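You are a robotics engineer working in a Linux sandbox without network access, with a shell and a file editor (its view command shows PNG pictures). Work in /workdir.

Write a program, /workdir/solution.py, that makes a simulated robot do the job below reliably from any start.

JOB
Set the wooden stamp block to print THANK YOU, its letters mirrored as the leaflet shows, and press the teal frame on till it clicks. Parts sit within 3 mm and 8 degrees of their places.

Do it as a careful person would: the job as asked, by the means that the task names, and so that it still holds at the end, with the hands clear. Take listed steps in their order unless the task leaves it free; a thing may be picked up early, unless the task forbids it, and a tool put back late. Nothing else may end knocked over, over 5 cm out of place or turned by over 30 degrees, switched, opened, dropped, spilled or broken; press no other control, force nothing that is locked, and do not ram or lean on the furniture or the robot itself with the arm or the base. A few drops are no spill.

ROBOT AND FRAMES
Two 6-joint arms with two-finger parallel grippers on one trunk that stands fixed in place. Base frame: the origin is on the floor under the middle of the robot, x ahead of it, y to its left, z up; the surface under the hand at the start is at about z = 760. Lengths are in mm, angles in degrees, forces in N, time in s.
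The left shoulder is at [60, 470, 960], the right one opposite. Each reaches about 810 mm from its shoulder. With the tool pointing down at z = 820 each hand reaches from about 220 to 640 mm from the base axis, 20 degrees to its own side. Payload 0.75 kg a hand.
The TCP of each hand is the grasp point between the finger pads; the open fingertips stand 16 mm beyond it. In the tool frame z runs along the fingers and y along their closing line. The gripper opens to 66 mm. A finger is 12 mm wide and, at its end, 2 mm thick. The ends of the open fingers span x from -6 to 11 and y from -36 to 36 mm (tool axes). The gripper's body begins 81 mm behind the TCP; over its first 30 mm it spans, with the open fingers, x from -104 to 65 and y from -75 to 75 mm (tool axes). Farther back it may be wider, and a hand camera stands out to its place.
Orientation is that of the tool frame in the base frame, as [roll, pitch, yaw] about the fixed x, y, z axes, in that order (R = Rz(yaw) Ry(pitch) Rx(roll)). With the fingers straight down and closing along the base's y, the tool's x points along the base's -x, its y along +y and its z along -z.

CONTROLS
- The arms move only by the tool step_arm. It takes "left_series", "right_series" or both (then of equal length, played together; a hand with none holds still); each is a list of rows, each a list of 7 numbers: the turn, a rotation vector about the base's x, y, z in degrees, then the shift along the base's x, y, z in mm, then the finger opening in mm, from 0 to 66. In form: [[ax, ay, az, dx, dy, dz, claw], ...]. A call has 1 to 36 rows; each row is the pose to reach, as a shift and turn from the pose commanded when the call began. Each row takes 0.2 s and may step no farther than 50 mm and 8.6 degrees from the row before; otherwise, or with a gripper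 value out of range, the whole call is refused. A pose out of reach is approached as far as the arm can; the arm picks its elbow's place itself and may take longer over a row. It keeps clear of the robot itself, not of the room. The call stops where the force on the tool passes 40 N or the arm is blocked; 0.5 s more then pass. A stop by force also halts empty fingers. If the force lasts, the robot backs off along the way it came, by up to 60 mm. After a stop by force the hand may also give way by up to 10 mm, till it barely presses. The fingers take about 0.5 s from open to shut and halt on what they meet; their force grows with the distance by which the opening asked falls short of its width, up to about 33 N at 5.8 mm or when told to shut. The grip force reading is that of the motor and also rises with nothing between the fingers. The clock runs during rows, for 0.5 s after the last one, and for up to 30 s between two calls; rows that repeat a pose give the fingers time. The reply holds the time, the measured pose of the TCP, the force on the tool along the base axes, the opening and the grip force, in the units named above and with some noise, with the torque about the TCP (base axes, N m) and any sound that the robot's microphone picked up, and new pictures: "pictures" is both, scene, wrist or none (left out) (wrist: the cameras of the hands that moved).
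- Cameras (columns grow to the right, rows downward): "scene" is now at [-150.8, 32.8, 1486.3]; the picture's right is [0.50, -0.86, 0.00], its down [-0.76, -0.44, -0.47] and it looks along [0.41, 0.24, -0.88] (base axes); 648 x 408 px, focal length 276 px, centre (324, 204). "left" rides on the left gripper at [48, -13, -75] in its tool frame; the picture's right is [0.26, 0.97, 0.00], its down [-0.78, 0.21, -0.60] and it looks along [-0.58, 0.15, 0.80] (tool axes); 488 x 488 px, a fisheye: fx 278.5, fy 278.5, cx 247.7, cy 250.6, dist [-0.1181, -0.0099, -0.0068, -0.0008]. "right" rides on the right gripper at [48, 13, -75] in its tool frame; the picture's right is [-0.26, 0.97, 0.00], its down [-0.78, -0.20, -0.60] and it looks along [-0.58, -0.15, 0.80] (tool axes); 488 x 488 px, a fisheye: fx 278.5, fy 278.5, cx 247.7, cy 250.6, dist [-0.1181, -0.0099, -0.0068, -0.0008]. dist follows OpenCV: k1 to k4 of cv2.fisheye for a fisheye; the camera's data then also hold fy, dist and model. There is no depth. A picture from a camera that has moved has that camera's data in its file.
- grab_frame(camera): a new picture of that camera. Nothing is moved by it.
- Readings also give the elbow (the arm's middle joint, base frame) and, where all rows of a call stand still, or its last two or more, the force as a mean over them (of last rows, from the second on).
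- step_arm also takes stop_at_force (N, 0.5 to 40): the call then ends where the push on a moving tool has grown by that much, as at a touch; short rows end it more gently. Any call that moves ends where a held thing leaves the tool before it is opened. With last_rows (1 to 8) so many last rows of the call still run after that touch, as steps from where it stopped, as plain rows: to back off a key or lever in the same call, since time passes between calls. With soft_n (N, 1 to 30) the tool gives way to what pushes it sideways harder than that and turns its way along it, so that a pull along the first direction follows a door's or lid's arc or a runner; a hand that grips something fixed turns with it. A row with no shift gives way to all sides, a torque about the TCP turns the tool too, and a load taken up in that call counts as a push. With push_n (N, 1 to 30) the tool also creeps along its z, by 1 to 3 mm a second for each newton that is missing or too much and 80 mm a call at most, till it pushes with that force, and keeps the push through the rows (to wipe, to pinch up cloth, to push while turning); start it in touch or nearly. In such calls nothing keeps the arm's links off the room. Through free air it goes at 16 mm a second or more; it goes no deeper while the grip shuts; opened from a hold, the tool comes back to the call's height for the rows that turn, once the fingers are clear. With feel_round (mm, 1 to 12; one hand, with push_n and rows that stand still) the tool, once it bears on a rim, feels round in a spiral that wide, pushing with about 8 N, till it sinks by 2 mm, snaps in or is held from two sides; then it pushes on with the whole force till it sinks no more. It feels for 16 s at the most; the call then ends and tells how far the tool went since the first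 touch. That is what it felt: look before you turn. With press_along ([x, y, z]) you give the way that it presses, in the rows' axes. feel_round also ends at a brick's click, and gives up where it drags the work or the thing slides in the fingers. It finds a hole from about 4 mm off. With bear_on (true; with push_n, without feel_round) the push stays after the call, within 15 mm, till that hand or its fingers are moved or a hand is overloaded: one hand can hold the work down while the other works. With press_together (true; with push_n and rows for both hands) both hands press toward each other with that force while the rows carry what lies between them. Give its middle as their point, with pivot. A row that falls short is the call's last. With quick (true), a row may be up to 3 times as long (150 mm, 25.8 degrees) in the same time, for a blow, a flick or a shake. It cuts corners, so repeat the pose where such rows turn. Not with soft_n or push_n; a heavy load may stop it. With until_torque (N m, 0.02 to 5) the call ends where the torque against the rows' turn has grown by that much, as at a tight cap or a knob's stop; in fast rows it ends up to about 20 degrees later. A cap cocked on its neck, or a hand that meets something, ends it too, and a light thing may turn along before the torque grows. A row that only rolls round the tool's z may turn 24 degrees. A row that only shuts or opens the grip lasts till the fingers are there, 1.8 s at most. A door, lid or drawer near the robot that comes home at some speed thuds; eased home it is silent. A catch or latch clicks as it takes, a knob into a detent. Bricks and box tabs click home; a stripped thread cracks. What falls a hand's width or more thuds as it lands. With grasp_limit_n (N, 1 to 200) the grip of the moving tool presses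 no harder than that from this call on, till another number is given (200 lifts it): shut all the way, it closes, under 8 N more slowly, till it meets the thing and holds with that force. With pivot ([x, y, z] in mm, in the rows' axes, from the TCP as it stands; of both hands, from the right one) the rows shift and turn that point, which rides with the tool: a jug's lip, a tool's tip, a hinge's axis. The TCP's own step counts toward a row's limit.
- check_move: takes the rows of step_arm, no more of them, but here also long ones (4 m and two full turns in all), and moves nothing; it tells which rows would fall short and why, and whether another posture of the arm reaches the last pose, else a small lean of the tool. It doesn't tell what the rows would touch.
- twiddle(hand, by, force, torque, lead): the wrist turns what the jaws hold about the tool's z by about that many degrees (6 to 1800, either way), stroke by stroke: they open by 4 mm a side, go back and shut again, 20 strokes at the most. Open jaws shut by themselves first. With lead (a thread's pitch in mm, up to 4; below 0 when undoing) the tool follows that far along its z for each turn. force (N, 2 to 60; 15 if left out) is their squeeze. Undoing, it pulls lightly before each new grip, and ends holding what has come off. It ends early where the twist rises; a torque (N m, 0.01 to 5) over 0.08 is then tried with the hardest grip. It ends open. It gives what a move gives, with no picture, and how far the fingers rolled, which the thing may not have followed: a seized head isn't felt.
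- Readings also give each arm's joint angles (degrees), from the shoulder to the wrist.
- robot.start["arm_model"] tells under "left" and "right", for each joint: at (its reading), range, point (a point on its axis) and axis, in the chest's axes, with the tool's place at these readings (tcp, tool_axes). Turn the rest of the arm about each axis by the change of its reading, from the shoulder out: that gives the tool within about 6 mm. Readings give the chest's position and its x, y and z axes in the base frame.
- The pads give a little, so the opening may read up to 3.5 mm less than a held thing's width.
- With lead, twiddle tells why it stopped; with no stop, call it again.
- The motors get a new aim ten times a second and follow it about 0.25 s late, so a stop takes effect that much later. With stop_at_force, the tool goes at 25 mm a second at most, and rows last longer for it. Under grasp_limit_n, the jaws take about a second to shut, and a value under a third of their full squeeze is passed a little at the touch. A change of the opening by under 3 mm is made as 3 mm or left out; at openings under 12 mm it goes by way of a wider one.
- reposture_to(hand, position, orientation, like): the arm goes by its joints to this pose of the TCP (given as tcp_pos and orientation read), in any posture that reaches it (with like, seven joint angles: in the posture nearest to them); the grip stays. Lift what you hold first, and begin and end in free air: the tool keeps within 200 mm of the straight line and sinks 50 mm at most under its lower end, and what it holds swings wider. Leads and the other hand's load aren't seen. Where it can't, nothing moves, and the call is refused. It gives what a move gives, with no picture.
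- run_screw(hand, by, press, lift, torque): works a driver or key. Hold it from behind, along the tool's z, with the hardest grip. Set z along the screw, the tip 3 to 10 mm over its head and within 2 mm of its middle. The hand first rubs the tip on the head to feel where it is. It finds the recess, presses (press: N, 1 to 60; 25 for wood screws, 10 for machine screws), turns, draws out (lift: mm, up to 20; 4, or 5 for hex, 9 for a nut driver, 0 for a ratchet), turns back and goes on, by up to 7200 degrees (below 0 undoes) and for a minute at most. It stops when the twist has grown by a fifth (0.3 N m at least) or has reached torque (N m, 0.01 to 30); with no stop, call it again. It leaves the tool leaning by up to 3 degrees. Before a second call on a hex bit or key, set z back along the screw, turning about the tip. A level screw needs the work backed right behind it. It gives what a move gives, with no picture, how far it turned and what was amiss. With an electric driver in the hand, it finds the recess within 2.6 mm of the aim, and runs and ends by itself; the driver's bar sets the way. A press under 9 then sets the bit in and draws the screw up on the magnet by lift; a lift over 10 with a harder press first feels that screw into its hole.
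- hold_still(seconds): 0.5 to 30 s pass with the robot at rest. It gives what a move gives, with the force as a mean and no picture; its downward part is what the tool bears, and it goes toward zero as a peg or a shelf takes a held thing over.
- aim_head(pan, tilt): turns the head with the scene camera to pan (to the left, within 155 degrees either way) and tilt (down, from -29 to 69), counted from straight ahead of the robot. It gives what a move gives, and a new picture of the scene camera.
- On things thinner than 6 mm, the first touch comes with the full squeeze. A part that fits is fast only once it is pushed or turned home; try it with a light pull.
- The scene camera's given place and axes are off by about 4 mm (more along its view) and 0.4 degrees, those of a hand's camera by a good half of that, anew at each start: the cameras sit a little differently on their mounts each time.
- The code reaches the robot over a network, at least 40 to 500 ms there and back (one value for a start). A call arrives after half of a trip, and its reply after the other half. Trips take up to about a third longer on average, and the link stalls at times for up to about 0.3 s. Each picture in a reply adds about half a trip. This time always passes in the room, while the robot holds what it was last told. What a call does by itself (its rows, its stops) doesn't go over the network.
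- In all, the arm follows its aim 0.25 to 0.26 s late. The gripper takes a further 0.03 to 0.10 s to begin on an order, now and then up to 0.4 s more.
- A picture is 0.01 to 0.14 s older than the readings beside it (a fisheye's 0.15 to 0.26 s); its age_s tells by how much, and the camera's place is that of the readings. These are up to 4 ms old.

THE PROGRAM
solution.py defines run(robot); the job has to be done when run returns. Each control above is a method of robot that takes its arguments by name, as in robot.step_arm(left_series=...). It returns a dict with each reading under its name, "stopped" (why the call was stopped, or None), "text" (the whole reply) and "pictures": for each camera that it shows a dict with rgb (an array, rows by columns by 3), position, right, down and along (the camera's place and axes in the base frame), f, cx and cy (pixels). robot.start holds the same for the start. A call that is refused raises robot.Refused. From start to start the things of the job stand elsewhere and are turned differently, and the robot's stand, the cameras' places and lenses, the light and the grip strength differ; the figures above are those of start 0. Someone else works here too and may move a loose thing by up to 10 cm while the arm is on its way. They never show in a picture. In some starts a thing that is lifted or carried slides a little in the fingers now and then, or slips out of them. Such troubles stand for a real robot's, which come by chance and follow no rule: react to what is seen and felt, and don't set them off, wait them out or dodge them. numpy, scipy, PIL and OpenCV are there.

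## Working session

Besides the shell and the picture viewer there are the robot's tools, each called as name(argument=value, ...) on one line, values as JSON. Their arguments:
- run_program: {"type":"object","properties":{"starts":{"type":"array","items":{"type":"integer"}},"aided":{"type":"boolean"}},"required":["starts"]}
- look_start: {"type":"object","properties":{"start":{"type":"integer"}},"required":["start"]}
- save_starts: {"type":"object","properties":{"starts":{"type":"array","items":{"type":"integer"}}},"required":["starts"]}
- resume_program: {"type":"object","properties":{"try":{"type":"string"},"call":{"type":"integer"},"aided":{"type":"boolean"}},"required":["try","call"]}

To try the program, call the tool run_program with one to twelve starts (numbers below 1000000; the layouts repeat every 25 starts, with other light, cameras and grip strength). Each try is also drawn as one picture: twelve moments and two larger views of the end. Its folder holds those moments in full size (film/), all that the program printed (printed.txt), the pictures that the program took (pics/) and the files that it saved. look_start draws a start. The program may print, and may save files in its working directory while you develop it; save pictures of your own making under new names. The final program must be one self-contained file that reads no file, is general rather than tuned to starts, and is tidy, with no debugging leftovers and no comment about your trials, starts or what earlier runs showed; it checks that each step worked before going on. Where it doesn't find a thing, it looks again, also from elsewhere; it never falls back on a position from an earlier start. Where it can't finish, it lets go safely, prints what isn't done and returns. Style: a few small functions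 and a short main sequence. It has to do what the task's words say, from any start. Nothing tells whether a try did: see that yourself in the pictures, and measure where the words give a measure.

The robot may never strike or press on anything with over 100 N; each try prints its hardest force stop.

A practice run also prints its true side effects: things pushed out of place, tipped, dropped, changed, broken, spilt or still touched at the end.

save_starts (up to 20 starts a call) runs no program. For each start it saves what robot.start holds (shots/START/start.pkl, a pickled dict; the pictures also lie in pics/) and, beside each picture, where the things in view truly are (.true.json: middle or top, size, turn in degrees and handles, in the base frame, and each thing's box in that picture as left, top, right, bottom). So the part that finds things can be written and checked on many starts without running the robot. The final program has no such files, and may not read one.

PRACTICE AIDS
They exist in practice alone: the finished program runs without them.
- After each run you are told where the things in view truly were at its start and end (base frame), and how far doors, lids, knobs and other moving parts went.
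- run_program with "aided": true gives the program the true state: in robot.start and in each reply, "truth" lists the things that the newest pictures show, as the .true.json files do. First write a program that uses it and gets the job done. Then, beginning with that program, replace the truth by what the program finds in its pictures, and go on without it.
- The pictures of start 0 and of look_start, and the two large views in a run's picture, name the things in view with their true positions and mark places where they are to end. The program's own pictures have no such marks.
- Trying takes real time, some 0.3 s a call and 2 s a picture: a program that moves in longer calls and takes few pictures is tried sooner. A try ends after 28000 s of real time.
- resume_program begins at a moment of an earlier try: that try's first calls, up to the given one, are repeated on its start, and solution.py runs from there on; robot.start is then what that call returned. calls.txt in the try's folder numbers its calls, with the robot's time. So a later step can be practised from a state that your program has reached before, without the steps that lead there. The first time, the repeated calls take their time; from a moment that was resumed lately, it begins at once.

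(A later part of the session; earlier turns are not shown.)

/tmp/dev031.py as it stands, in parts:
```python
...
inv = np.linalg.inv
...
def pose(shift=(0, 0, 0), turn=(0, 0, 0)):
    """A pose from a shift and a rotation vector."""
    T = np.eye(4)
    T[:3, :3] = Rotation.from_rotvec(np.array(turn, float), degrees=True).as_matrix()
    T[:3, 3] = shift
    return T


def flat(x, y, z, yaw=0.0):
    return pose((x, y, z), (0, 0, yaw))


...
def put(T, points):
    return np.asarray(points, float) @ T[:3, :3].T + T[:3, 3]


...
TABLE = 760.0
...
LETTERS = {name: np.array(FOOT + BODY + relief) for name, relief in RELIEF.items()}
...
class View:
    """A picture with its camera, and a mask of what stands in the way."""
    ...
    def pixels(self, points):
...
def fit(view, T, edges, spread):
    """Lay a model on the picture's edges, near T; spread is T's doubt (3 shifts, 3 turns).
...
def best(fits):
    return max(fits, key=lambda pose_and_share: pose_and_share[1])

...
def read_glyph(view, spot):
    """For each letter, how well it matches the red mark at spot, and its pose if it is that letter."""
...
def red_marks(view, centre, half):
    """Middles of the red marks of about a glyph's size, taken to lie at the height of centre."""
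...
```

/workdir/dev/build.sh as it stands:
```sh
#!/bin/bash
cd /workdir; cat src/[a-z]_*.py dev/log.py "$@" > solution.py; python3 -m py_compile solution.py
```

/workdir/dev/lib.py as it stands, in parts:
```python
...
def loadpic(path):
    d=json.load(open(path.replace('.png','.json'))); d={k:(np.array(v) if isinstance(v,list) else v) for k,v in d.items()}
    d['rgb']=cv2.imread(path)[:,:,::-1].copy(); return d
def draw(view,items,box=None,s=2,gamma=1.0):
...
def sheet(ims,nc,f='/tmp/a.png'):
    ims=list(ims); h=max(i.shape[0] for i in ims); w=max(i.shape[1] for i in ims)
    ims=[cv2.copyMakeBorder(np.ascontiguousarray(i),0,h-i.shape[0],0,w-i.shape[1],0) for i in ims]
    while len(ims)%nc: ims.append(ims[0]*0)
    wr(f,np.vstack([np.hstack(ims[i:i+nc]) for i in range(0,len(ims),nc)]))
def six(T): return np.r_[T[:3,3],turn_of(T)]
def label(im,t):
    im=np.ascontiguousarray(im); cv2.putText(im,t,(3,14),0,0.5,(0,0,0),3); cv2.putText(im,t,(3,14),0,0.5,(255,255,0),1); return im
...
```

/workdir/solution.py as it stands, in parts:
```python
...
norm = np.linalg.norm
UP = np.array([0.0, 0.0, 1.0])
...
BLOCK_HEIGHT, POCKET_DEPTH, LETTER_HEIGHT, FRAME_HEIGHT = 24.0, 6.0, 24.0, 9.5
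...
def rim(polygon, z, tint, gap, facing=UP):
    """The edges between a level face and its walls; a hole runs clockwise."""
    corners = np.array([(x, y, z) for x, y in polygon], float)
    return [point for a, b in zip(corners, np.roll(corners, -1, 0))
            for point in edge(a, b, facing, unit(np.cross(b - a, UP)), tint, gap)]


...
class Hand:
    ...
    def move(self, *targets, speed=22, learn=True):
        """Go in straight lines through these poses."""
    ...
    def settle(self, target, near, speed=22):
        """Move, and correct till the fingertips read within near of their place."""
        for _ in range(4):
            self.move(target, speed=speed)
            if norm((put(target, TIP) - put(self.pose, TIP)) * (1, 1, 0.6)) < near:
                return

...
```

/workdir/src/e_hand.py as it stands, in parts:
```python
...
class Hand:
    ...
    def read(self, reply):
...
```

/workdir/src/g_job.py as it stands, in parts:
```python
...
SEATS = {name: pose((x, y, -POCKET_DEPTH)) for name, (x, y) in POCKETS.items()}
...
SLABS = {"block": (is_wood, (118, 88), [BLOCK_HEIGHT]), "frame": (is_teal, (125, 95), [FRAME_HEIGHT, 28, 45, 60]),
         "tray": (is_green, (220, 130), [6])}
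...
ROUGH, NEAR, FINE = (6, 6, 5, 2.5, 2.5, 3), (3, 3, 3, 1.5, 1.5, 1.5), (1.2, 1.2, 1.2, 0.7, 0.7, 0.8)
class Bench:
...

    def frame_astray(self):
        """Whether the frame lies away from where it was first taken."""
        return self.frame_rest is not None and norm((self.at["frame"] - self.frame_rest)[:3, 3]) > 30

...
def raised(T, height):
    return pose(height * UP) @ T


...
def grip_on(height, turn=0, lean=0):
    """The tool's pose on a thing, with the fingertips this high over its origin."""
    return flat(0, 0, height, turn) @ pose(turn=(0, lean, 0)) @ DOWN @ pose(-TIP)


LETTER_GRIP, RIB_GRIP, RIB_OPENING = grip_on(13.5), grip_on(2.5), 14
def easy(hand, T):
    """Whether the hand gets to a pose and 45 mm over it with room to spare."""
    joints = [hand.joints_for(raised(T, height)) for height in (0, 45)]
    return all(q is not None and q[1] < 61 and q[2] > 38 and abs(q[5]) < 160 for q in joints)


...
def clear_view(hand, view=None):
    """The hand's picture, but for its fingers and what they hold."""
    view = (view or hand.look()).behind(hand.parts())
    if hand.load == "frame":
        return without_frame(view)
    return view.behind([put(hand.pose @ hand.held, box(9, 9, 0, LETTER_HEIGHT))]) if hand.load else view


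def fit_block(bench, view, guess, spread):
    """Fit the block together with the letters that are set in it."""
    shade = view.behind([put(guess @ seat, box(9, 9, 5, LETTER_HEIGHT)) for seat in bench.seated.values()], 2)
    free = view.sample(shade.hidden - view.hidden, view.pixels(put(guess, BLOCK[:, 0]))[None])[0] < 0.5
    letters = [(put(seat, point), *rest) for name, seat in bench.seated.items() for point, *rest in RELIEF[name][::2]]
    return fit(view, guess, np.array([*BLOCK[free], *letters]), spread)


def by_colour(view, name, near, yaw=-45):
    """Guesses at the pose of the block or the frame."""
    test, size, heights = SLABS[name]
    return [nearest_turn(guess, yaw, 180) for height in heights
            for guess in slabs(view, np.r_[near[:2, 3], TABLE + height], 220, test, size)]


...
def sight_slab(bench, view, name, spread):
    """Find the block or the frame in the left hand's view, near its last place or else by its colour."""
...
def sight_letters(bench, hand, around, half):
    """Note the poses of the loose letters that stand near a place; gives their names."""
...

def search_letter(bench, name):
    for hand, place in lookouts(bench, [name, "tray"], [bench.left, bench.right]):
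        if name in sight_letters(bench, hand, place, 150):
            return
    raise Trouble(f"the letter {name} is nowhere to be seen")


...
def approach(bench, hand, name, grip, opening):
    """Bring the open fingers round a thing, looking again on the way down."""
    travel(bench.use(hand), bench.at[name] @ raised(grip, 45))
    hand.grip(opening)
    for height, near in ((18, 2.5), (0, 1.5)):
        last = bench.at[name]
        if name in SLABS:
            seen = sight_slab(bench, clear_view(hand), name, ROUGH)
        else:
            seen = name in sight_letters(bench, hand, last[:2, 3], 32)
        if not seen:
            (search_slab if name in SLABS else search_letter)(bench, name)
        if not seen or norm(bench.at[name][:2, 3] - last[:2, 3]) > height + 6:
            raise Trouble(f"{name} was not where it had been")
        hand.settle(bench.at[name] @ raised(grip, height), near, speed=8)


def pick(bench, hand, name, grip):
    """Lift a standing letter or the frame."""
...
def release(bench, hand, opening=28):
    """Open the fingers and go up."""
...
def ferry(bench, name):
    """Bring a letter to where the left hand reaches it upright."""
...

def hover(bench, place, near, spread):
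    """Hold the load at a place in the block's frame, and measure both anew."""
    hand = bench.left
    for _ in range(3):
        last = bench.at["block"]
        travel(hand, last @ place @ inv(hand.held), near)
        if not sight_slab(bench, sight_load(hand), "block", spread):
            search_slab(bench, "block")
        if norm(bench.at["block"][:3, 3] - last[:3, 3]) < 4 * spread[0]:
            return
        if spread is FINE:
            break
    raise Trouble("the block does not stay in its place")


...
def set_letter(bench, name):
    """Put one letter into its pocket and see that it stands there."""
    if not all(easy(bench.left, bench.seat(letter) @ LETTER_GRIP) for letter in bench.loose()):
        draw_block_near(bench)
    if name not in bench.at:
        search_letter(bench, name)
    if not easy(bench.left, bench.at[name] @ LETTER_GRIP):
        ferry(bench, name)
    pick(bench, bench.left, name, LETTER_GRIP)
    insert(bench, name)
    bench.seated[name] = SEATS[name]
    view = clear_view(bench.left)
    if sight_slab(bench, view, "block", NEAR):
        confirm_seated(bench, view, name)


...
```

View /tmp/s.png

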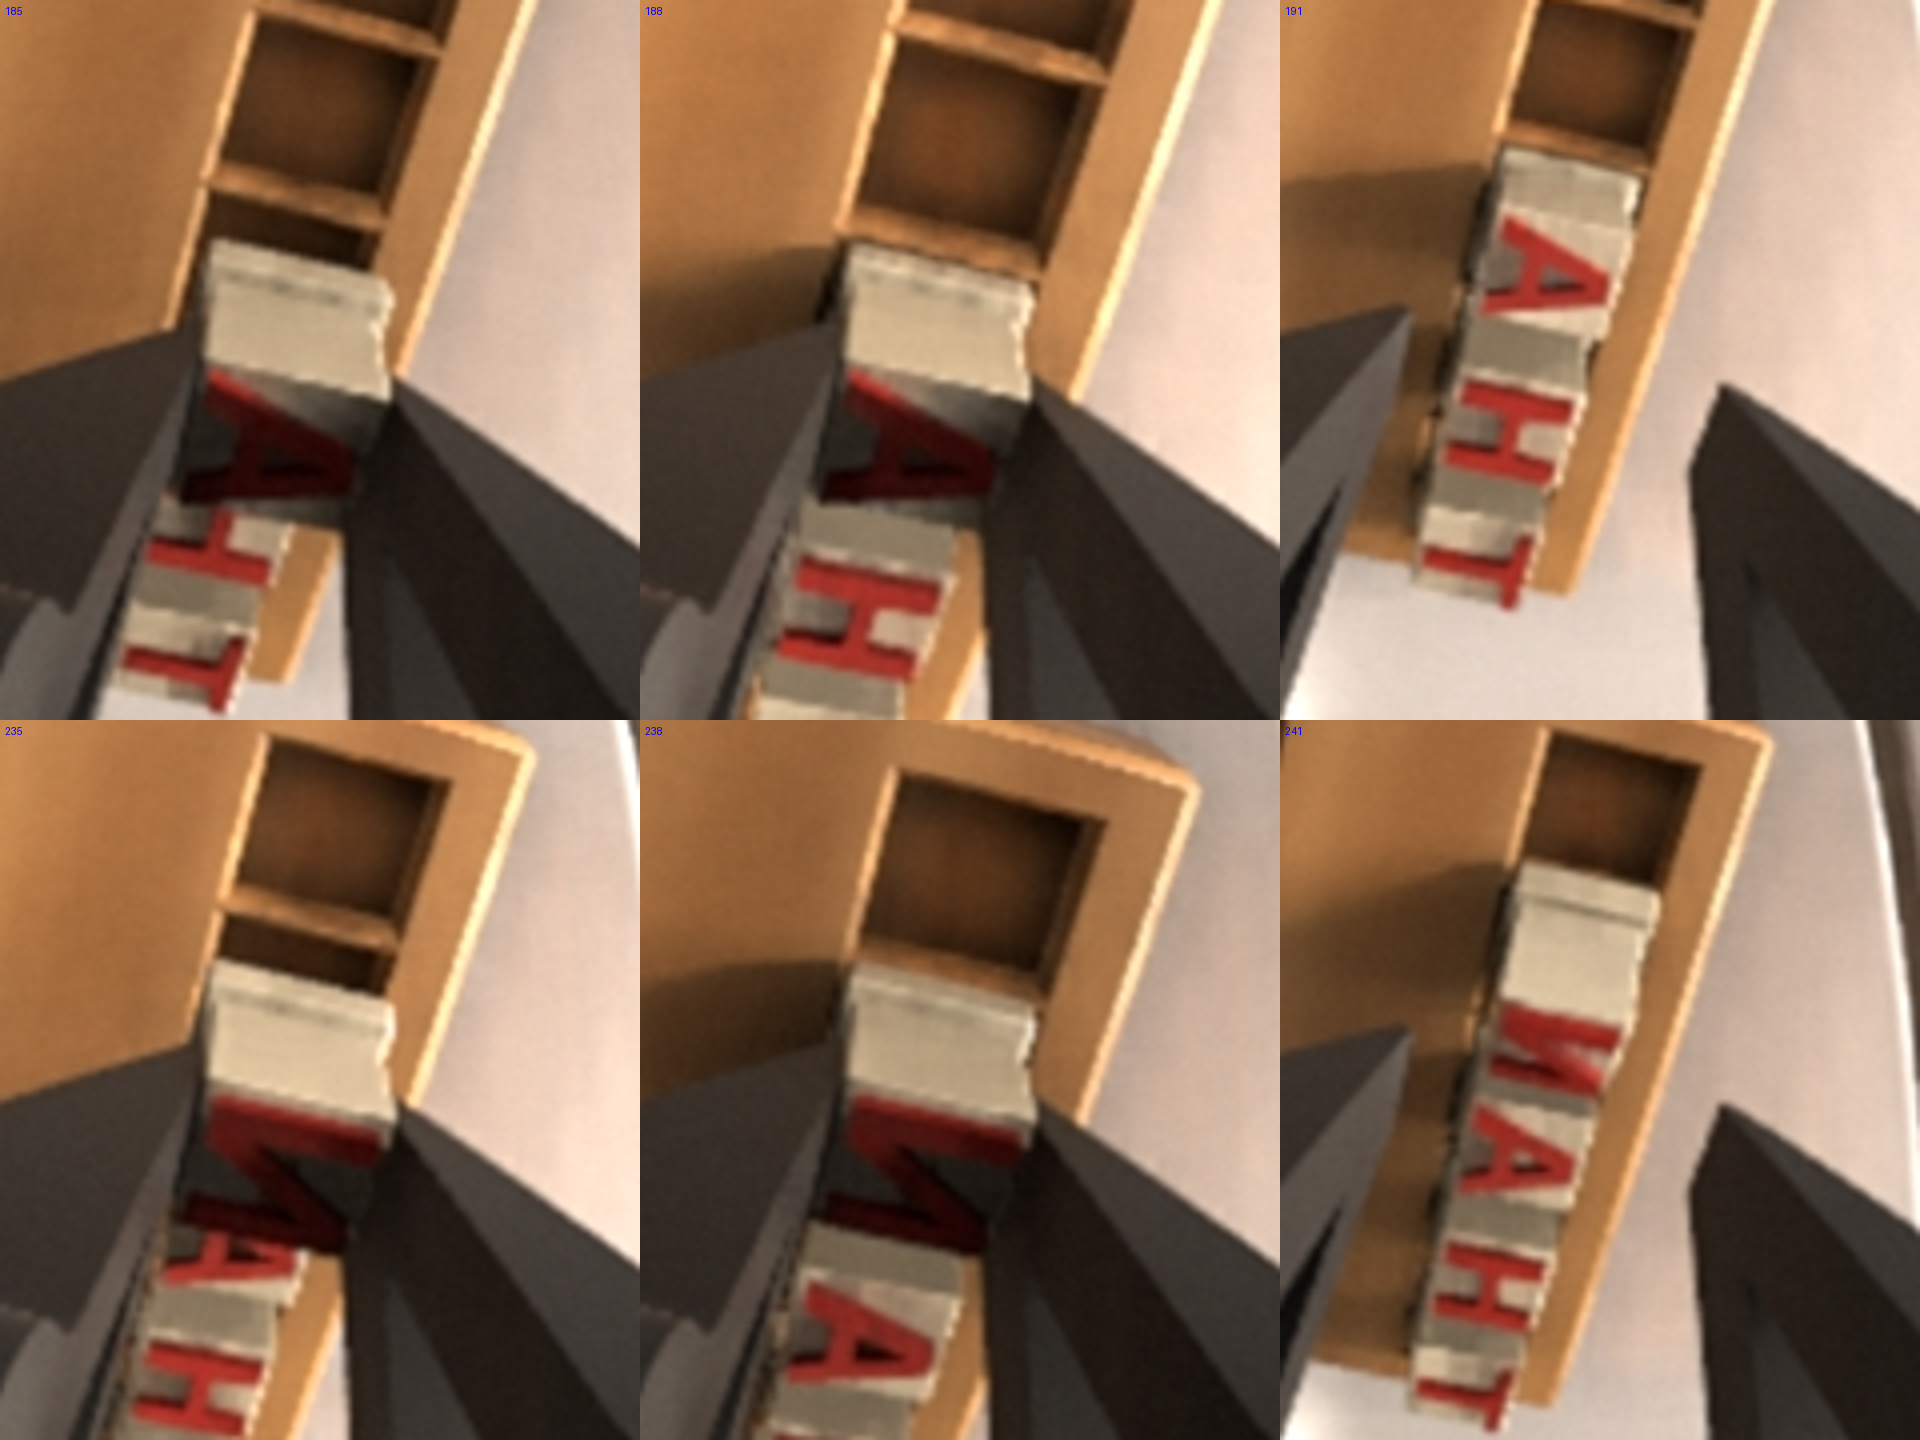

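```bash
cd /workdir; cat src/a_head.py src/b_geom.py src/c_model.py src/d_fit.py; cat dev/log.py; cat dev/ins2.py; cat runs/037_start444/pics/238_left.json
```

```text
"""Set THANK YOU, mirrored, in the stamp block and press the keeper frame on.

Lengths are in mm and angles in degrees; poses are 4 x 4 matrices. The hand
cameras measure each part against its place, as the arms' readings are only
good for short steps.
"""
import copy
import math
from itertools import product

import cv2
import numpy as np
from scipy.ndimage import gaussian_filter1d
from scipy.spatial.transform import Rotation


# ---------------------------------------------------------------- poses

inv = np.linalg.inv
norm = np.linalg.norm
UP = np.array([0.0, 0.0, 1.0])


def pose(shift=(0, 0, 0), turn=(0, 0, 0)):
    """A pose from a shift and a rotation vector."""
    T = np.eye(4)
    T[:3, :3] = Rotation.from_rotvec(np.array(turn, float), degrees=True).as_matrix()
    T[:3, 3] = shift
    return T


def flat(x, y, z, yaw=0.0):
    return pose((x, y, z), (0, 0, yaw))


def pose_of_axes(origin, axes):
    u, _, v = np.linalg.svd(np.column_stack(axes))
    T = pose(origin)
    T[:3, :3] = u @ v
    return T


def turn_of(T):
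    return Rotation.from_matrix(T[:3, :3]).as_rotvec(degrees=True)


def yaw_of(T):
    return math.degrees(math.atan2(T[1, 0] - T[0, 1], T[0, 0] + T[1, 1]))


def tilt_of(T):
    return math.degrees(math.acos(np.clip(T[2, 2], -1, 1)))


def wrap(angle, period=360):
    return (angle + period / 2) % period - period / 2


def put(T, points):
    return np.asarray(points, float) @ T[:3, :3].T + T[:3, 3]


def unit(v):
    return v / (norm(v, axis=-1, keepdims=True) + 1e-9)


# ---------------------------------------------------------------- shapes

TABLE = 760.0
BLOCK_HEIGHT, POCKET_DEPTH, LETTER_HEIGHT, FRAME_HEIGHT = 24.0, 6.0, 24.0, 9.5
# How a colour changes from outside an outline to inside it; ANY is any change.
WOOD, BRIGHT, DARK, RED, TEAL, ANY = ((0.8, 0, -0.8), (0.5, 0.5, 0), (-0.33, -0.33, -0.33),
                                      (0.9, -1.4, 0.5), (-1.5, 1, 0.5), (0, 0, 0))


def rectangle(half_x, half_y, x=0, y=0):
    return np.array([(-1, -1), (1, -1), (1, 1), (-1, 1)]) * (half_x, half_y) + (x, y)


def arc(half_x, half_y, start, end, y=0):
    angle = np.radians(np.linspace(start, end, 1 + abs(end - start) // 20))
    return [(half_x * math.cos(a), y + half_y * math.sin(a)) for a in angle]


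def box(half_x, half_y, low, high):
    return np.array([(x, y, z) for x, y in rectangle(half_x, half_y) for z in (low, high)], float)


def edge(start, end, face_a, face_b, tint, gap):
    """Points along an edge, each with its two faces' normals and its tint."""
    start, end = np.array(start, float), np.array(end, float)
    count = max(1, int(norm(end - start) / gap) - 1)
    return [(start + (end - start) * (k + 1) / (count + 1), face_a, face_b, tint) for k in range(count)]


def rim(polygon, z, tint, gap, facing=UP):
    """The edges between a level face and its walls; a hole runs clockwise."""
    corners = np.array([(x, y, z) for x, y in polygon], float)
    return [point for a, b in zip(corners, np.roll(corners, -1, 0))
            for point in edge(a, b, facing, unit(np.cross(b - a, UP)), tint, gap)]


def uprights(half_x, half_y, low, high, tint, gap):
    return [point for x, y in rectangle(half_x, half_y)
            for point in edge((x, y, low), (x, y, high), (np.sign(x), 0, 0), (0, np.sign(y), 0), tint, gap)]


def mirrored(half):
    return half + [(-x, y) for x, y in half[::-1] if x]


# The raised letters as seen from above, that is mirrored.
GLYPHS = {
    "T": [mirrored([(1.2, -6.9), (1.2, 4.45), (5.7, 4.45), (5.7, 6.8)])],
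    "H": [mirrored([(3, -0.9), (3, -6.9), (5.8, -6.9), (5.8, 6.8), (3, 6.8), (3, 1.4)])],
    "A": [mirrored([(2.3, -3.5), (3.6, -6.9), (6.3, -6.9), (1.35, 6.8)]), [(-1.7, -1.15), (0, 4.6), (1.7, -1.15)]],
    "N": [[(-5.8, -6.9), (-2.8, -6.9), (3.35, 3.75), (3.35, -6.9), (5.8, -6.9), (5.8, 6.8), (2.8, 6.8),
           (-3.35, -3.85), (-3.35, 6.8), (-5.8, 6.8)]],
    "K": [[(6.2, -6.9), (6.2, 6.8), (3.6, 6.8), (3.6, 0.2), (-2.5, 6.8), (-5.85, 6.8), (0.1, 0.9), (-6.3, -6.9),
           (-3.2, -6.9), (1.7, -0.8), (3.6, -2), (3.6, -6.9)]],
    "Y": [mirrored([(1.3, -6.9), (1.3, -1.35), (6.2, 6.8), (3.45, 6.8), (0, 0.8)])],
    "O": [arc(6.6, 6.9, 0, 340), arc(3.7, 4.6, 340, 0)],
    "U": [arc(5.85, 5.4, 180, 360, -1.6) + [(5.85, 6.8), (3.15, 6.8)] + arc(3.15, 3.1, 360, 180, -1.6)
          + [(-3.15, 6.8), (-5.85, 6.8)]],
}
FOOT = rim(rectangle(9, 9), 0, ANY, 1, -UP) + uprights(9, 9, 0, 3.5, ANY, 0.8)
BODY = uprights(7.1, 7.8, 10, 22, ANY, 2) + rim(rectangle(7.1, 7.8), 22, ANY, 2)
RELIEF = {name: [(point, top, unit(wall - 0.2 * UP), tint) for part in parts
                 for point, top, wall, tint in rim(part, LETTER_HEIGHT, RED, 0.8)]
          for name, parts in GLYPHS.items()}
LETTERS = {name: np.array(FOOT + BODY + relief) for name, relief in RELIEF.items()}
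HELD_LETTERS = {name: np.array(FOOT + relief) for name, relief in RELIEF.items()}
# The block and the frame have their origins in the middle of their top faces.
BLOCK = np.array(rim(rectangle(59, 44), -1.3, WOOD, 3) + rim(rectangle(59, 44), -BLOCK_HEIGHT, WOOD, 6, -UP)
                 + uprights(59, 44, -BLOCK_HEIGHT, 0, WOOD, 4)
                 + [point for x in range(-42, 43, 21) for y in (-26, 26)
                    for point in rim(rectangle(9.5, 9.5, x, y)[::-1], -0.3, BRIGHT, 2.4)])
FRAME = np.array(rim(rectangle(62.5, 47.5), -0.6, TEAL, 3) + rim(rectangle(62.5, 47.5), -9, TEAL, 3, -UP)
                 + [point for y in (-26, 26) for z, facing in ((0, UP), (-1, -UP))
                    for point in rim(rectangle(49.9, 8.4, 0, y)[::-1], z, TEAL, 3, facing)])


def finger(side, opening):
    """Corners of a wedge finger in the tool frame: inner and outer, at the tip and 46 mm back."""
    return np.array([(x, side * (opening / 2 + y), z) for x, y, z in (
        (8.8, 0, 16), (-1, 0, 16), (8.8, 1.7, 16), (-1, 1.7, 16),
        (17.7, 2.4, -30), (-13.8, 2.4, -30), (17.7, 22.2, -30), (-13.8, 22.2, -30))])


def finger_edges(opening):
    edges = []
    for side in (-1, 1):
        c = finger(side, opening)
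        inner, outer = unit(np.array((0, -side, -0.05))), unit(np.array((0, side, 0.45)))
        front, back = unit(np.array((1, 0, 0.19))), unit(np.array((-1, 0, 0.28)))
        edges += (edge(c[0], c[1], inner, UP, DARK, 1) + edge(c[1], (c[1] + c[5]) / 2, inner, back, DARK, 2)
                  + edge(c[2], (c[2] + c[6]) / 2, front, outer, DARK, 2))
    return np.array(edges)


def hand_parts(opening):
    """Convex pieces of the gripper that its own camera sees."""
    parts = []
    for side in (-1, 1):
        knuckle = [(x, side * (opening / 2 + y), z) for y in (4.5, 32)
                   for x, z in ((18, -30), (28, -36), (36, -52), (30, -72), (-20, -72), (-14, -30))]
        parts += [finger(side, opening), knuckle]
    return parts


# ---------------------------------------------------------------- pictures

class View:
    """A picture with its camera, and a mask of what stands in the way."""

    def __init__(self, picture):
        self.lens = picture
        rgb = np.asarray(picture["rgb"], np.float32)
        pale = rgb.min(2) * (rgb.max(2) < 250)
        white = np.median(rgb[pale >= np.percentile(pale, 90)], axis=0) + 1
        self.rgb = rgb * np.clip(white.mean() / white, 0.75, 1.33)
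        self.camera = pose_of_axes(picture["position"], [picture[k] for k in ("right", "down", "along")])
        self.hidden = np.zeros(self.rgb.shape[:2], np.float32)

    def pixels(self, points):
        lens, p = self.lens, put(inv(self.camera), points)
        side = norm(p[..., :2], axis=-1) + 1e-9
        angle = np.minimum(np.arctan2(side, p[..., 2]), 1.35)
        if "dist" in lens:
            radius = angle * (1 + sum(k * angle ** (2 * i + 2) for i, k in enumerate(lens["dist"])))
        else:
            radius = np.tan(angle)
        scale = lens["f"], lens.get("fy", lens["f"])
        return p[..., :2] * (radius / side)[..., None] * scale + (lens["cx"], lens["cy"])

    def sample(self, image, uv, outside=0):
        return cv2.remap(image, uv.astype(np.float32), None, cv2.INTER_LINEAR,
                         borderValue=(outside,) * 3)

    def plan(self, centre, half, step):
        """The level plane through centre as seen from above: colours, what is seen, places."""
        ticks = np.arange(-half, half + step / 2, step)
        places = np.dstack([*np.meshgrid(ticks, ticks), np.zeros((len(ticks),) * 2)]) + centre
        uv = self.pixels(places)
        colours = self.sample(self.rgb, uv)
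        return colours, (self.sample(self.hidden, uv, 1) < 0.5) & (colours.max(2) > 8), places

    def behind(self, bodies, margin=3):
        """This view with convex bodies, each given by its corners, standing in the way."""
        mask, share = np.zeros(self.hidden.shape, np.uint8), np.linspace(0, 1, 7)[:, None, None, None]
        for corners in bodies:
            uv = self.pixels(corners[:, None] * share + corners[None] * (1 - share)).reshape(-1, 2)
            cv2.fillConvexPoly(mask, cv2.convexHull(np.int32(uv.round())), 1)
        view = copy.copy(self)
        view.hidden = np.maximum(self.hidden, cv2.dilate(mask, np.ones((2 * margin + 1,) * 2)))
        return view


def edge_peaks(view, uv, normal, tint, reach):
    """Offsets and strengths of the clearest edges across each outline point."""
    steps = np.arange(-reach - 3, reach + 3.1, 0.5)
    line = uv[:, None] + steps[:, None] * normal[:, None]
    along = (normal[:, ::-1] * (1, -1))[:, None]
    colours = sum(view.sample(view.rgb, line + k * along) for k in (-1.2, 0, 1.2)) / 3
    slope = -2 * gaussian_filter1d(colours, 1.6, axis=1, order=1)
    slope = np.where(tint.any(1)[:, None], np.einsum("nsc,nc->ns", slope, tint), norm(slope, axis=2) / 2)
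    contrast = slope / (gaussian_filter1d(colours.max(2), 4, axis=1) + 25)
    a, b, c = slope[:, :-2], slope[:, 1:-1], slope[:, 2:]
    peak = (b > a) & (b >= c) & (abs(steps[1:-1]) <= reach) & (view.sample(view.hidden, line, 1)[:, 1:-1] < 0.5)
    offset = steps[1:-1] + 0.25 * (a - c) / np.where(peak, a - 2 * b + c, -1)
    contrast = np.where(peak, np.maximum(contrast[:, 1:-1], 0), 0)
    order = np.argsort(-contrast, axis=1)[:, :4]
    contrast = np.take_along_axis(contrast, order, 1)
    return np.take_along_axis(offset, order, 1), contrast ** 2 / (contrast ** 2 + 0.045 ** 2)


def seen_outline(view, T, edges):
    """The model's visible outline: pixels, outward normals, tints, pixels per unit of pose."""
    point, face_a, face_b, tint = edges.transpose(1, 0, 2)
    sight = unit(put(inv(T), view.camera[:3, 3]) - point)
    cos_a, cos_b = (face_a * sight).sum(1), (face_b * sight).sum(1)
    uv = view.pixels(put(T, point))
    keep = (np.minimum(cos_a, cos_b) < 0.04) & (np.maximum(cos_a, cos_b) > 0.15)
    keep &= view.sample(view.hidden, uv[None], 1)[0] < 0.5
    flow = np.stack([view.pixels(put(T, point + step)) - uv for step in np.eye(3) * 0.1], 2) * 10
    normal = unit(np.einsum("nij,nj->ni", flow, np.cross(face_a, face_b)))[:, ::-1] * (1, -1)
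    gain = np.einsum("ni,nij->nj", normal, flow)
    sign = np.sign((gain * np.where((cos_a < cos_b)[:, None], face_a, face_b)).sum(1))[:, None]
    gain = np.hstack([gain, np.radians(np.cross(point, gain))]) * sign
    return uv[keep], (normal * sign)[keep], tint[keep], gain[keep]


def fit(view, T, edges, spread):
    """Lay a model on the picture's edges, near T; spread is T's doubt (3 shifts, 3 turns).

    Gives the pose and the share of the outline that found an edge.
    """
    spread, total, share = np.array(spread, float), np.zeros(6), 0.0
    guesses = np.random.default_rng(0).normal(size=(120, 6)) * spread
    guesses[0] = 0
    for width, count in ((1, 120), (0.4, 40), (0.1, 1)):
        uv, normal, tint, gain = seen_outline(view, T, edges)
        if len(uv) < 12:
            return T, 0.0
        doubt = float(np.median(norm(gain * spread, axis=1))) * width
        offset, strength = edge_peaks(view, uv, normal, tint, int(min(30, 4 + 2.5 * doubt)))
        step = guesses[:count] * width
        for radius in np.geomspace(max(1.2, min(5, 0.7 * doubt)), 0.8, 7):
            miss = offset - (step @ gain.T)[..., None]
            vote = strength * np.exp(-0.5 * (miss / radius) ** 2)
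            weight = vote.max(2) / radius ** 2
            miss = (vote * miss).sum(2) / (vote.sum(2) + 1e-9)
            lhs = (weight[:, None] * gain.T) @ gain + np.diag(spread ** -2)
            rhs = (weight * miss) @ gain - (total + step) / spread ** 2
            step = step + np.linalg.solve(lhs, rhs[..., None])[..., 0]
        k = np.argmax(vote.max(2).sum(1) - 0.5 * (((total + step) / spread) ** 2).sum(1))
        T, total, share = T @ pose(step[k, :3], step[k, 3:]), total + step[k], vote[k].max(1).mean()
    return T, float(share)


def best(fits):
    return max(fits, key=lambda pose_and_share: pose_and_share[1])

# ---- development logging
import pickle, time, traceback
LOG = []; CALLS = [0]
def note(kind, **data):
    LOG.append(dict(kind=kind, call=CALLS[0], **{k: (v.copy() if isinstance(v, np.ndarray) else v) for k, v in data.items()}))
class Spy:
    def __init__(s, robot): s._r = robot; s.start = robot.start; s.Refused = robot.Refused
    def __getattr__(s, k):
        def call(**kw):
            CALLS[0] += 1; rep = getattr(s._r, k)(**kw)
            extra = [l for l in rep['text'].split('\n') if not l.startswith(('clock', 'left', 'right', 'chest', 'head'))] if k != 'grab_frame' else []
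            note('call', name=k, extra=extra, truth=rep.get('truth'), rep={a: b for a, b in rep.items() if a not in ('pictures', 'text', 'truth')})
            return rep
        return call
_look = Hand.look
def look(self):
    v = _look(self); note('look', side=self.side, pose=self.pose, mount=self.mount.copy(), opening=self.opening, grey=float(v.lens['rgb'][::7, ::7].mean())); return v
Hand.look = look
_follow = Hand.follow
def follow(self, path, learn):
    q0 = self.joints.copy(); _follow(self, path, learn)
    note('follow', side=self.side, q0=q0, goal=path[-1], c=self.command, q=self.joints, n=len(path), lag=self.lag, learn=learn, miss=put(self.chain(self.joints)[0],TIP)-put(self.chain(path[-1])[0],TIP))
Hand.follow = follow
_run = run
def run(robot):
    try: _run(Spy(robot))
    except Exception: print(traceback.format_exc()[-700:])
    finally: pickle.dump(LOG, open('log.pkl', 'wb')); print('cpu', round(time.process_time()))
exec(open('/workdir/dev/ins.py').read().split("rows.sort")[0])
rows=[r for r in rows if r[4]!='retry']
rows.sort(key=lambda r:r[3][0])
for r in rows[:10]: print(*r)
print()
rows.sort(key=lambda r:r[3][0]+0.55*r[3][2])
for r in rows[:12]: print(*r, round(r[3][0]+0.55*r[3][2],1))
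print(len(rows), np.percentile([r[3][0]+0.55*r[3][2] for r in rows],[1,10,50,90,99]))
for n in 'THANKYOU':
    A=np.array([r[3] for r in rows if r[2]==n]); print(n,len(A),A.mean(0).round(1),A.std(0).round(1))
{"position": [341.5, 207.9, 884.2], "right": [0.2315, 0.9724, -0.0287], "down": [0.7643, -0.1636, 0.6238], "along": [0.6019, -0.1664, -0.781], "f": 278.5, "cx": 247.7, "cy": 250.6, "fy": 278.5, "dist": [-0.1181, -0.0099, -0.0068, -0.0008], "model": "fisheye", "age_s": 0.231}
```

```bash
cd /workdir; cat > dev/t444.py <<'E'
exec(open('/workdir/dev/lib.py').read())
def note(*a,**k): pass
class B: pass
bench=B(); bench.at={}; bench.seated={k:SEATS[k] for k in 'THA'}
ims=[]
for n in (241,244,247,251,253,256,259,266):
    v=View(loadpic(f'/workdir/runs/037_start444/pics/{n:03d}_left.png'))
    g=flat(399,164,784,-26.5)
    blk,sh=best([fit_block(bench,v,gg,ROUGH) for gg in [g]+by_colour(v,'block',g,-26)])
    blk,sh=fit_block(bench,v,blk,NEAR)
    seat=blk@SEATS['N']
    res=[]
    for turn in ((0,0,0),(14,0,0),(-14,0,0),(0,14,0),(0,-14,0)):
        T,s=fit(v,seat@pose((0,0,2.5 if any(turn) else 0),turn),LETTERS['N'],(1.5,1.5,1.5,3,3,3))
        res.append((T,s)); print('  ',n,turn,six(inv(seat)@T),round(s,2))
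    T,s=best(res)
    marks=red_marks(v,np.r_[seat[:2,3],TABLE+26],32); eye=v.camera[:3,3]
    out=[]
    for m in marks:
        m=m+(eye-m)*19/(eye-m)[2]
        nm,(sc,_)=max(read_glyph(v,m).items(),key=lambda i:i[1][0]); out.append((nm,round(sc,2)))
    print(n,round(sh,2),six(inv(seat)@T),round(s,2),out)
    c=v.pixels(put(seat,(0,0,10))).astype(int)
    ims.append(label(draw(v,[(T,LETTERS['N'])],(c[0]-50,c[1]-50,c[0]+50,c[1]+50),4),str(n)))
sheet(ims,4)
E
python3 dev/t444.py
```

```text
   241 (0, 0, 0) [1.72 0.34 2.1  0.54 3.13 0.69] 0.5
   241 (14, 0, 0) [ 1.47  0.92  2.92 10.92  2.84  4.26] 0.45
   241 (-14, 0, 0) [ -2.06   1.45   1.12 -10.6   -3.48  -1.54] 0.37
   241 (0, 14, 0) [-4.51  0.33  3.8   1.02 22.38  0.76] 0.67
   241 (0, -14, 0) [  0.73  -0.04   2.43   0.09 -12.18   0.03] 0.26
241 0.58 [-4.51  0.33  3.8   1.02 22.38  0.76] 0.67 [('A', np.float64(0.84)), ('K', np.float64(0.76))]
   244 (0, 0, 0) [1.01 0.56 1.75 1.25 6.2  0.08] 0.51
   244 (14, 0, 0) [0.48 1.24 3.95 9.39 4.92 3.17] 0.43
   244 (-14, 0, 0) [ -2.76   0.05   1.56 -13.9   -2.48  -2.38] 0.37
   244 (0, 14, 0) [-4.93 -0.22  4.33 -0.45 23.03  0.32] 0.68
   244 (0, -14, 0) [  0.02   2.72   3.22  -4.65 -11.42  -1.63] 0.2
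244 0.53 [-4.93 -0.22  4.33 -0.45 23.03  0.32] 0.68 [('A', np.float64(0.87)), ('N', np.float64(0.79))]
   247 (0, 0, 0) [1.94 0.04 0.27 0.32 6.94 1.07] 0.4
   247 (14, 0, 0) [1.58 3.22 3.01 9.22 6.89 0.22] 0.44
   247 (-14, 0, 0) [ -1.73   0.04   2.13 -11.36  -5.99  -2.27] 0.23
   247 (0, 14, 0) [-4.58 -0.04  3.33  0.06 23.83  0.09] 0.68
   247 (0, -14, 0) [  1.02  -0.27   2.25  -0.51 -12.67  -0.33] 0.2
247 0.7 [-4.58 -0.04  3.33  0.06 23.83  0.09] 0.68 [('A', np.float64(0.85)), ('N', np.float64(0.85))]
   251 (0, 0, 0) [ 0.53  0.5   2.24  1.04  7.56 -0.18] 0.52
   251 (14, 0, 0) [ 2.    1.25  3.98 11.97  1.48  2.83] 0.43
   251 (-14, 0, 0) [  2.22   1.53   3.31 -13.21   1.09  -1.08] 0.34
   251 (0, 14, 0) [-4.72  0.14  3.95  0.4  23.46  0.47] 0.67
   251 (0, -14, 0) [  0.2    0.01   2.84  -0.24 -11.39  -0.84] 0.22
251 0.62 [-4.72  0.14  3.95  0.4  23.46  0.47] 0.67 [('A', np.float64(0.88)), ('N', np.float64(0.8))]
   253 (0, 0, 0) [1.52 0.56 1.51 1.06 4.73 0.14] 0.49
   253 (14, 0, 0) [ 1.26  1.26  2.72 11.45  3.8   5.43] 0.46
   253 (-14, 0, 0) [ -2.65  -0.3    2.31 -13.08  -2.98  -2.64] 0.36
   253 (0, 14, 0) [-4.56  0.15  3.28  0.13 23.59  0.17] 0.63
   253 (0, -14, 0) [  0.65   0.12   1.99   0.14 -11.83  -0.32] 0.22
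253 0.57 [-4.56  0.15  3.28  0.13 23.59  0.17] 0.63 [('A', np.float64(0.85)), ('N', np.float64(0.75))]
   256 (0, 0, 0) [-0.34  1.93  0.14  3.78 13.61 -0.58] 0.57
   256 (14, 0, 0) [1.59 2.16 3.33 7.27 5.55 2.07] 0.45
   256 (-14, 0, 0) [ -1.84  -1.83   2.94 -16.44  -5.69  -0.64] 0.28
   256 (0, 14, 0) [-4.53  0.14  3.07  0.22 23.79  0.15] 0.71
   256 (0, -14, 0) [  1.33  -0.42   2.21  -0.75 -12.88  -0.06] 0.21
256 0.7 [-4.53  0.14  3.07  0.22 23.79  0.15] 0.71 [('A', np.float64(0.87)), ('N', np.float64(0.85))]
   259 (0, 0, 0) [0.71 0.79 2.04 1.78 6.96 0.16] 0.53
   259 (14, 0, 0) [0.51 0.72 3.04 9.03 6.3  3.3 ] 0.45
   259 (-14, 0, 0) [ -2.81   1.56   1.23 -10.29  -1.99  -0.42] 0.3
   259 (0, 14, 0) [-4.7   0.26  3.79  0.58 23.41  0.6 ] 0.66
   259 (0, -14, 0) [  0.1    0.01   3.21   0.01 -11.4   -0.25] 0.25
259 0.62 [-4.7   0.26  3.79  0.58 23.41  0.6 ] 0.66 [('A', np.float64(0.87)), ('N', np.float64(0.78))]
   266 (0, 0, 0) [0.73 0.53 2.3  1.06 6.48 0.2 ] 0.53
   266 (14, 0, 0) [ 0.6   0.89  2.96 10.35  6.09  3.7 ] 0.47
   266 (-14, 0, 0) [ -2.69   1.61   0.92 -10.11  -2.02  -0.02] 0.3
   266 (0, 14, 0) [-4.62  0.26  3.64  0.66 23.33  0.76] 0.68
   266 (0, -14, 0) [  0.19  -0.04   3.24  -0.08 -11.58   0.2 ] 0.26
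266 0.61 [-4.62  0.26  3.64  0.66 23.33  0.76] 0.68 [('A', np.float64(0.87)), ('N', np.float64(0.78))]
```

View /tmp/a.png

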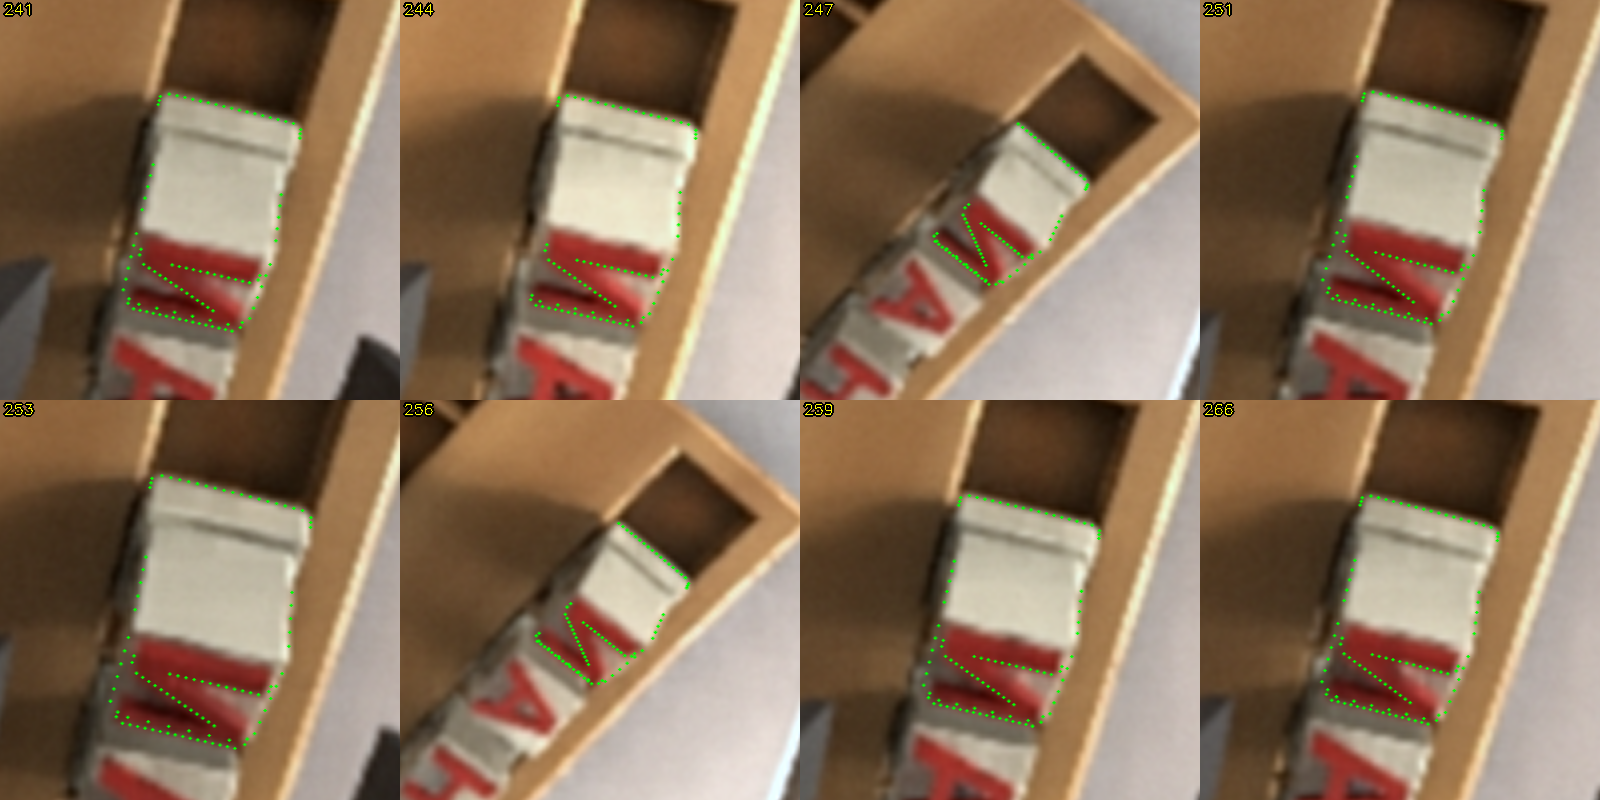

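```bash
cd /workdir; cp -r src dev/src_037; cp solution.py dev/solution_037.py; python3 - <<'E'
p='src/g_job.py'; s=open(p).read()
s=s.replace('''    def frame_astray(self):''','''    def cocked(self, name):
        """Whether a loose letter was last seen at its own pocket."""
        return norm((self.at[name] - self.seat(name))[:3, 3]) < 12

    def frame_astray(self):''')
s=s.replace('''def search_letter(bench, name):''','''def sight_cocked(bench, view, name):
    """Find a letter that stands in its pocket, on the pocket's rim, or leaning on the rim."""
    if not sight_slab(bench, view, "block", NEAR):
        return False
    leans = [pose((-4.5 * x, -4.5 * y, 3.5), (-22 * y, 22 * x, 0)) for x, y in ((1, 0), (-1, 0), (0, 1), (0, -1))]
    guesses = [bench.seat(name) @ T for T in (pose(), pose(POCKET_DEPTH * UP), *leans)]
    letter, share = best(fit(view, guess, LETTERS[name], (2, 2, 2, 3, 3, 3)) for guess in guesses)
    note("cocked", name=name, share=share, T=inv(bench.seat(name)) @ letter)
    if share > 0.55:
        bench.at[name] = letter
    return share > 0.55


def sight_again(bench, hand, name):
    """Look at a thing from close by; tells whether it is there."""
    if name in SLABS:
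        return sight_slab(bench, clear_view(hand), name, ROUGH)
    if bench.cocked(name) and sight_cocked(bench, clear_view(hand), name):
        return True
    return name in sight_letters(bench, hand, bench.at[name][:2, 3], 32)


def search_letter(bench, name):''')
s=s.replace('''        if name in SLABS:
            seen = sight_slab(bench, clear_view(hand), name, ROUGH)
        else:
            seen = name in sight_letters(bench, hand, last[:2, 3], 32)
        if not seen:''','''        seen = sight_again(bench, hand, name)
        if not seen:''')
s=s.replace('''def hover(bench, place, near, spread):''','''def take_letter(bench, name):
    """Get a letter into the left hand, from the bench or from the rim of its pocket."""
    if name not in bench.at:
        search_letter(bench, name)
    grips = [grip_on(13.5, 0, lean) for lean in ((0, 12, -12, 24, -24) if bench.cocked(name) else (0,))]
    grips = [grip for grip in grips if easy(bench.left, bench.at[name] @ grip)]
    if not grips and not bench.cocked(name):
        ferry(bench, name)
    pick(bench, bench.left, name, grips[0] if grips else LETTER_GRIP)


def hover(bench, place, near, spread):''')
s=s.replace('''    if name not in bench.at:
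        search_letter(bench, name)
    if not easy(bench.left, bench.at[name] @ LETTER_GRIP):
        ferry(bench, name)
    pick(bench, bench.left, name, LETTER_GRIP)
    insert(bench, name)''','''    take_letter(bench, name)
    insert(bench, name)''')
open(p,'w').write(s)
E
cat > dev/cock.py <<'E'
_insert = insert
_ways = dict(T=(1,0), H=(-1,0), A=(0,1), N=(0,-1), K=(1,0), Y=(0,-1), O=(0,1), U=(-1,0))
def insert(bench, name):
    if name not in _ways: return _insert(bench, name)
    hand = bench.left; x, y = _ways.pop(name)
    over = lambda h: bench.seat(name) @ pose((2.6*x, 2.6*y, h)) @ inv(hand.held)
    hover(bench, raised(SEATS[name], 42), 4, ROUGH)
    hand.settle(over(28), 2, speed=8)
    hover(bench, raised(SEATS[name], 17), 2, FINE)
    hand.move(over(14), speed=4); hand.move(over(5), speed=1.8, learn=False)
    release(bench, hand)
E
dev/build.sh dev/cock.py; cat dev/show.py
```

```text
import sys; sys.path.insert(0,'/workdir/dev')
from lib import *
np.set_printoptions(precision=1, suppress=True, linewidth=200,formatter={'float':lambda x:f'{x:5.1f}'})
def loadlog(run): return pickle.load(open(glob.glob(f'/workdir/runs/{run}')[0]+'/log.pkl','rb'))
def views(run):
    L=loadlog(run); out=[]; files=sorted(f for f in glob.glob(f"/workdir/runs/{run}/pics/*.png") if '/000_' not in f and 'scene' not in f)
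    files.sort(key=lambda f:int(os.path.basename(f).split('_')[0]))
    for e in L:
        if e['kind']=='look':
            e['file']=files[len(out)] if len(out)<len(files) else None; e['fits']=[]; out.append(e)
        elif out and 'T' in e: out[-1]['fits'].append(e)
    return out
def getview(e):
    v=View(loadpic(e['file'])); v.camera=e['pose']@e['mount']; return v
if __name__=='__main__':
    kinds=sys.argv[2].split(','); lo,hi=(int(sys.argv[3]),int(sys.argv[4])) if len(sys.argv)>3 else (0,1e9)
    for e in loadlog(sys.argv[1]):
        if not lo<=e['call']<=hi: continue
        k=e['kind']
        if k=='call':
            if e['extra'] and 'extra' in kinds: print(e['call'],e['extra'])
            continue
        if k not in kinds: continue
        if k=='follow': print(e['call'],e['side'],e['n'],'miss',e['miss'],'dq',e['goal']-e['q0']); continue
        print(e['call'],k,' '.join(f'{a}={six(b) if np.shape(b)==(4,4) and a!="held" else six(DOWN@b) if a=="held" else round(b,2) if isinstance(b,float) else b}' for a,b in e.items() if a not in('kind','call')))
```

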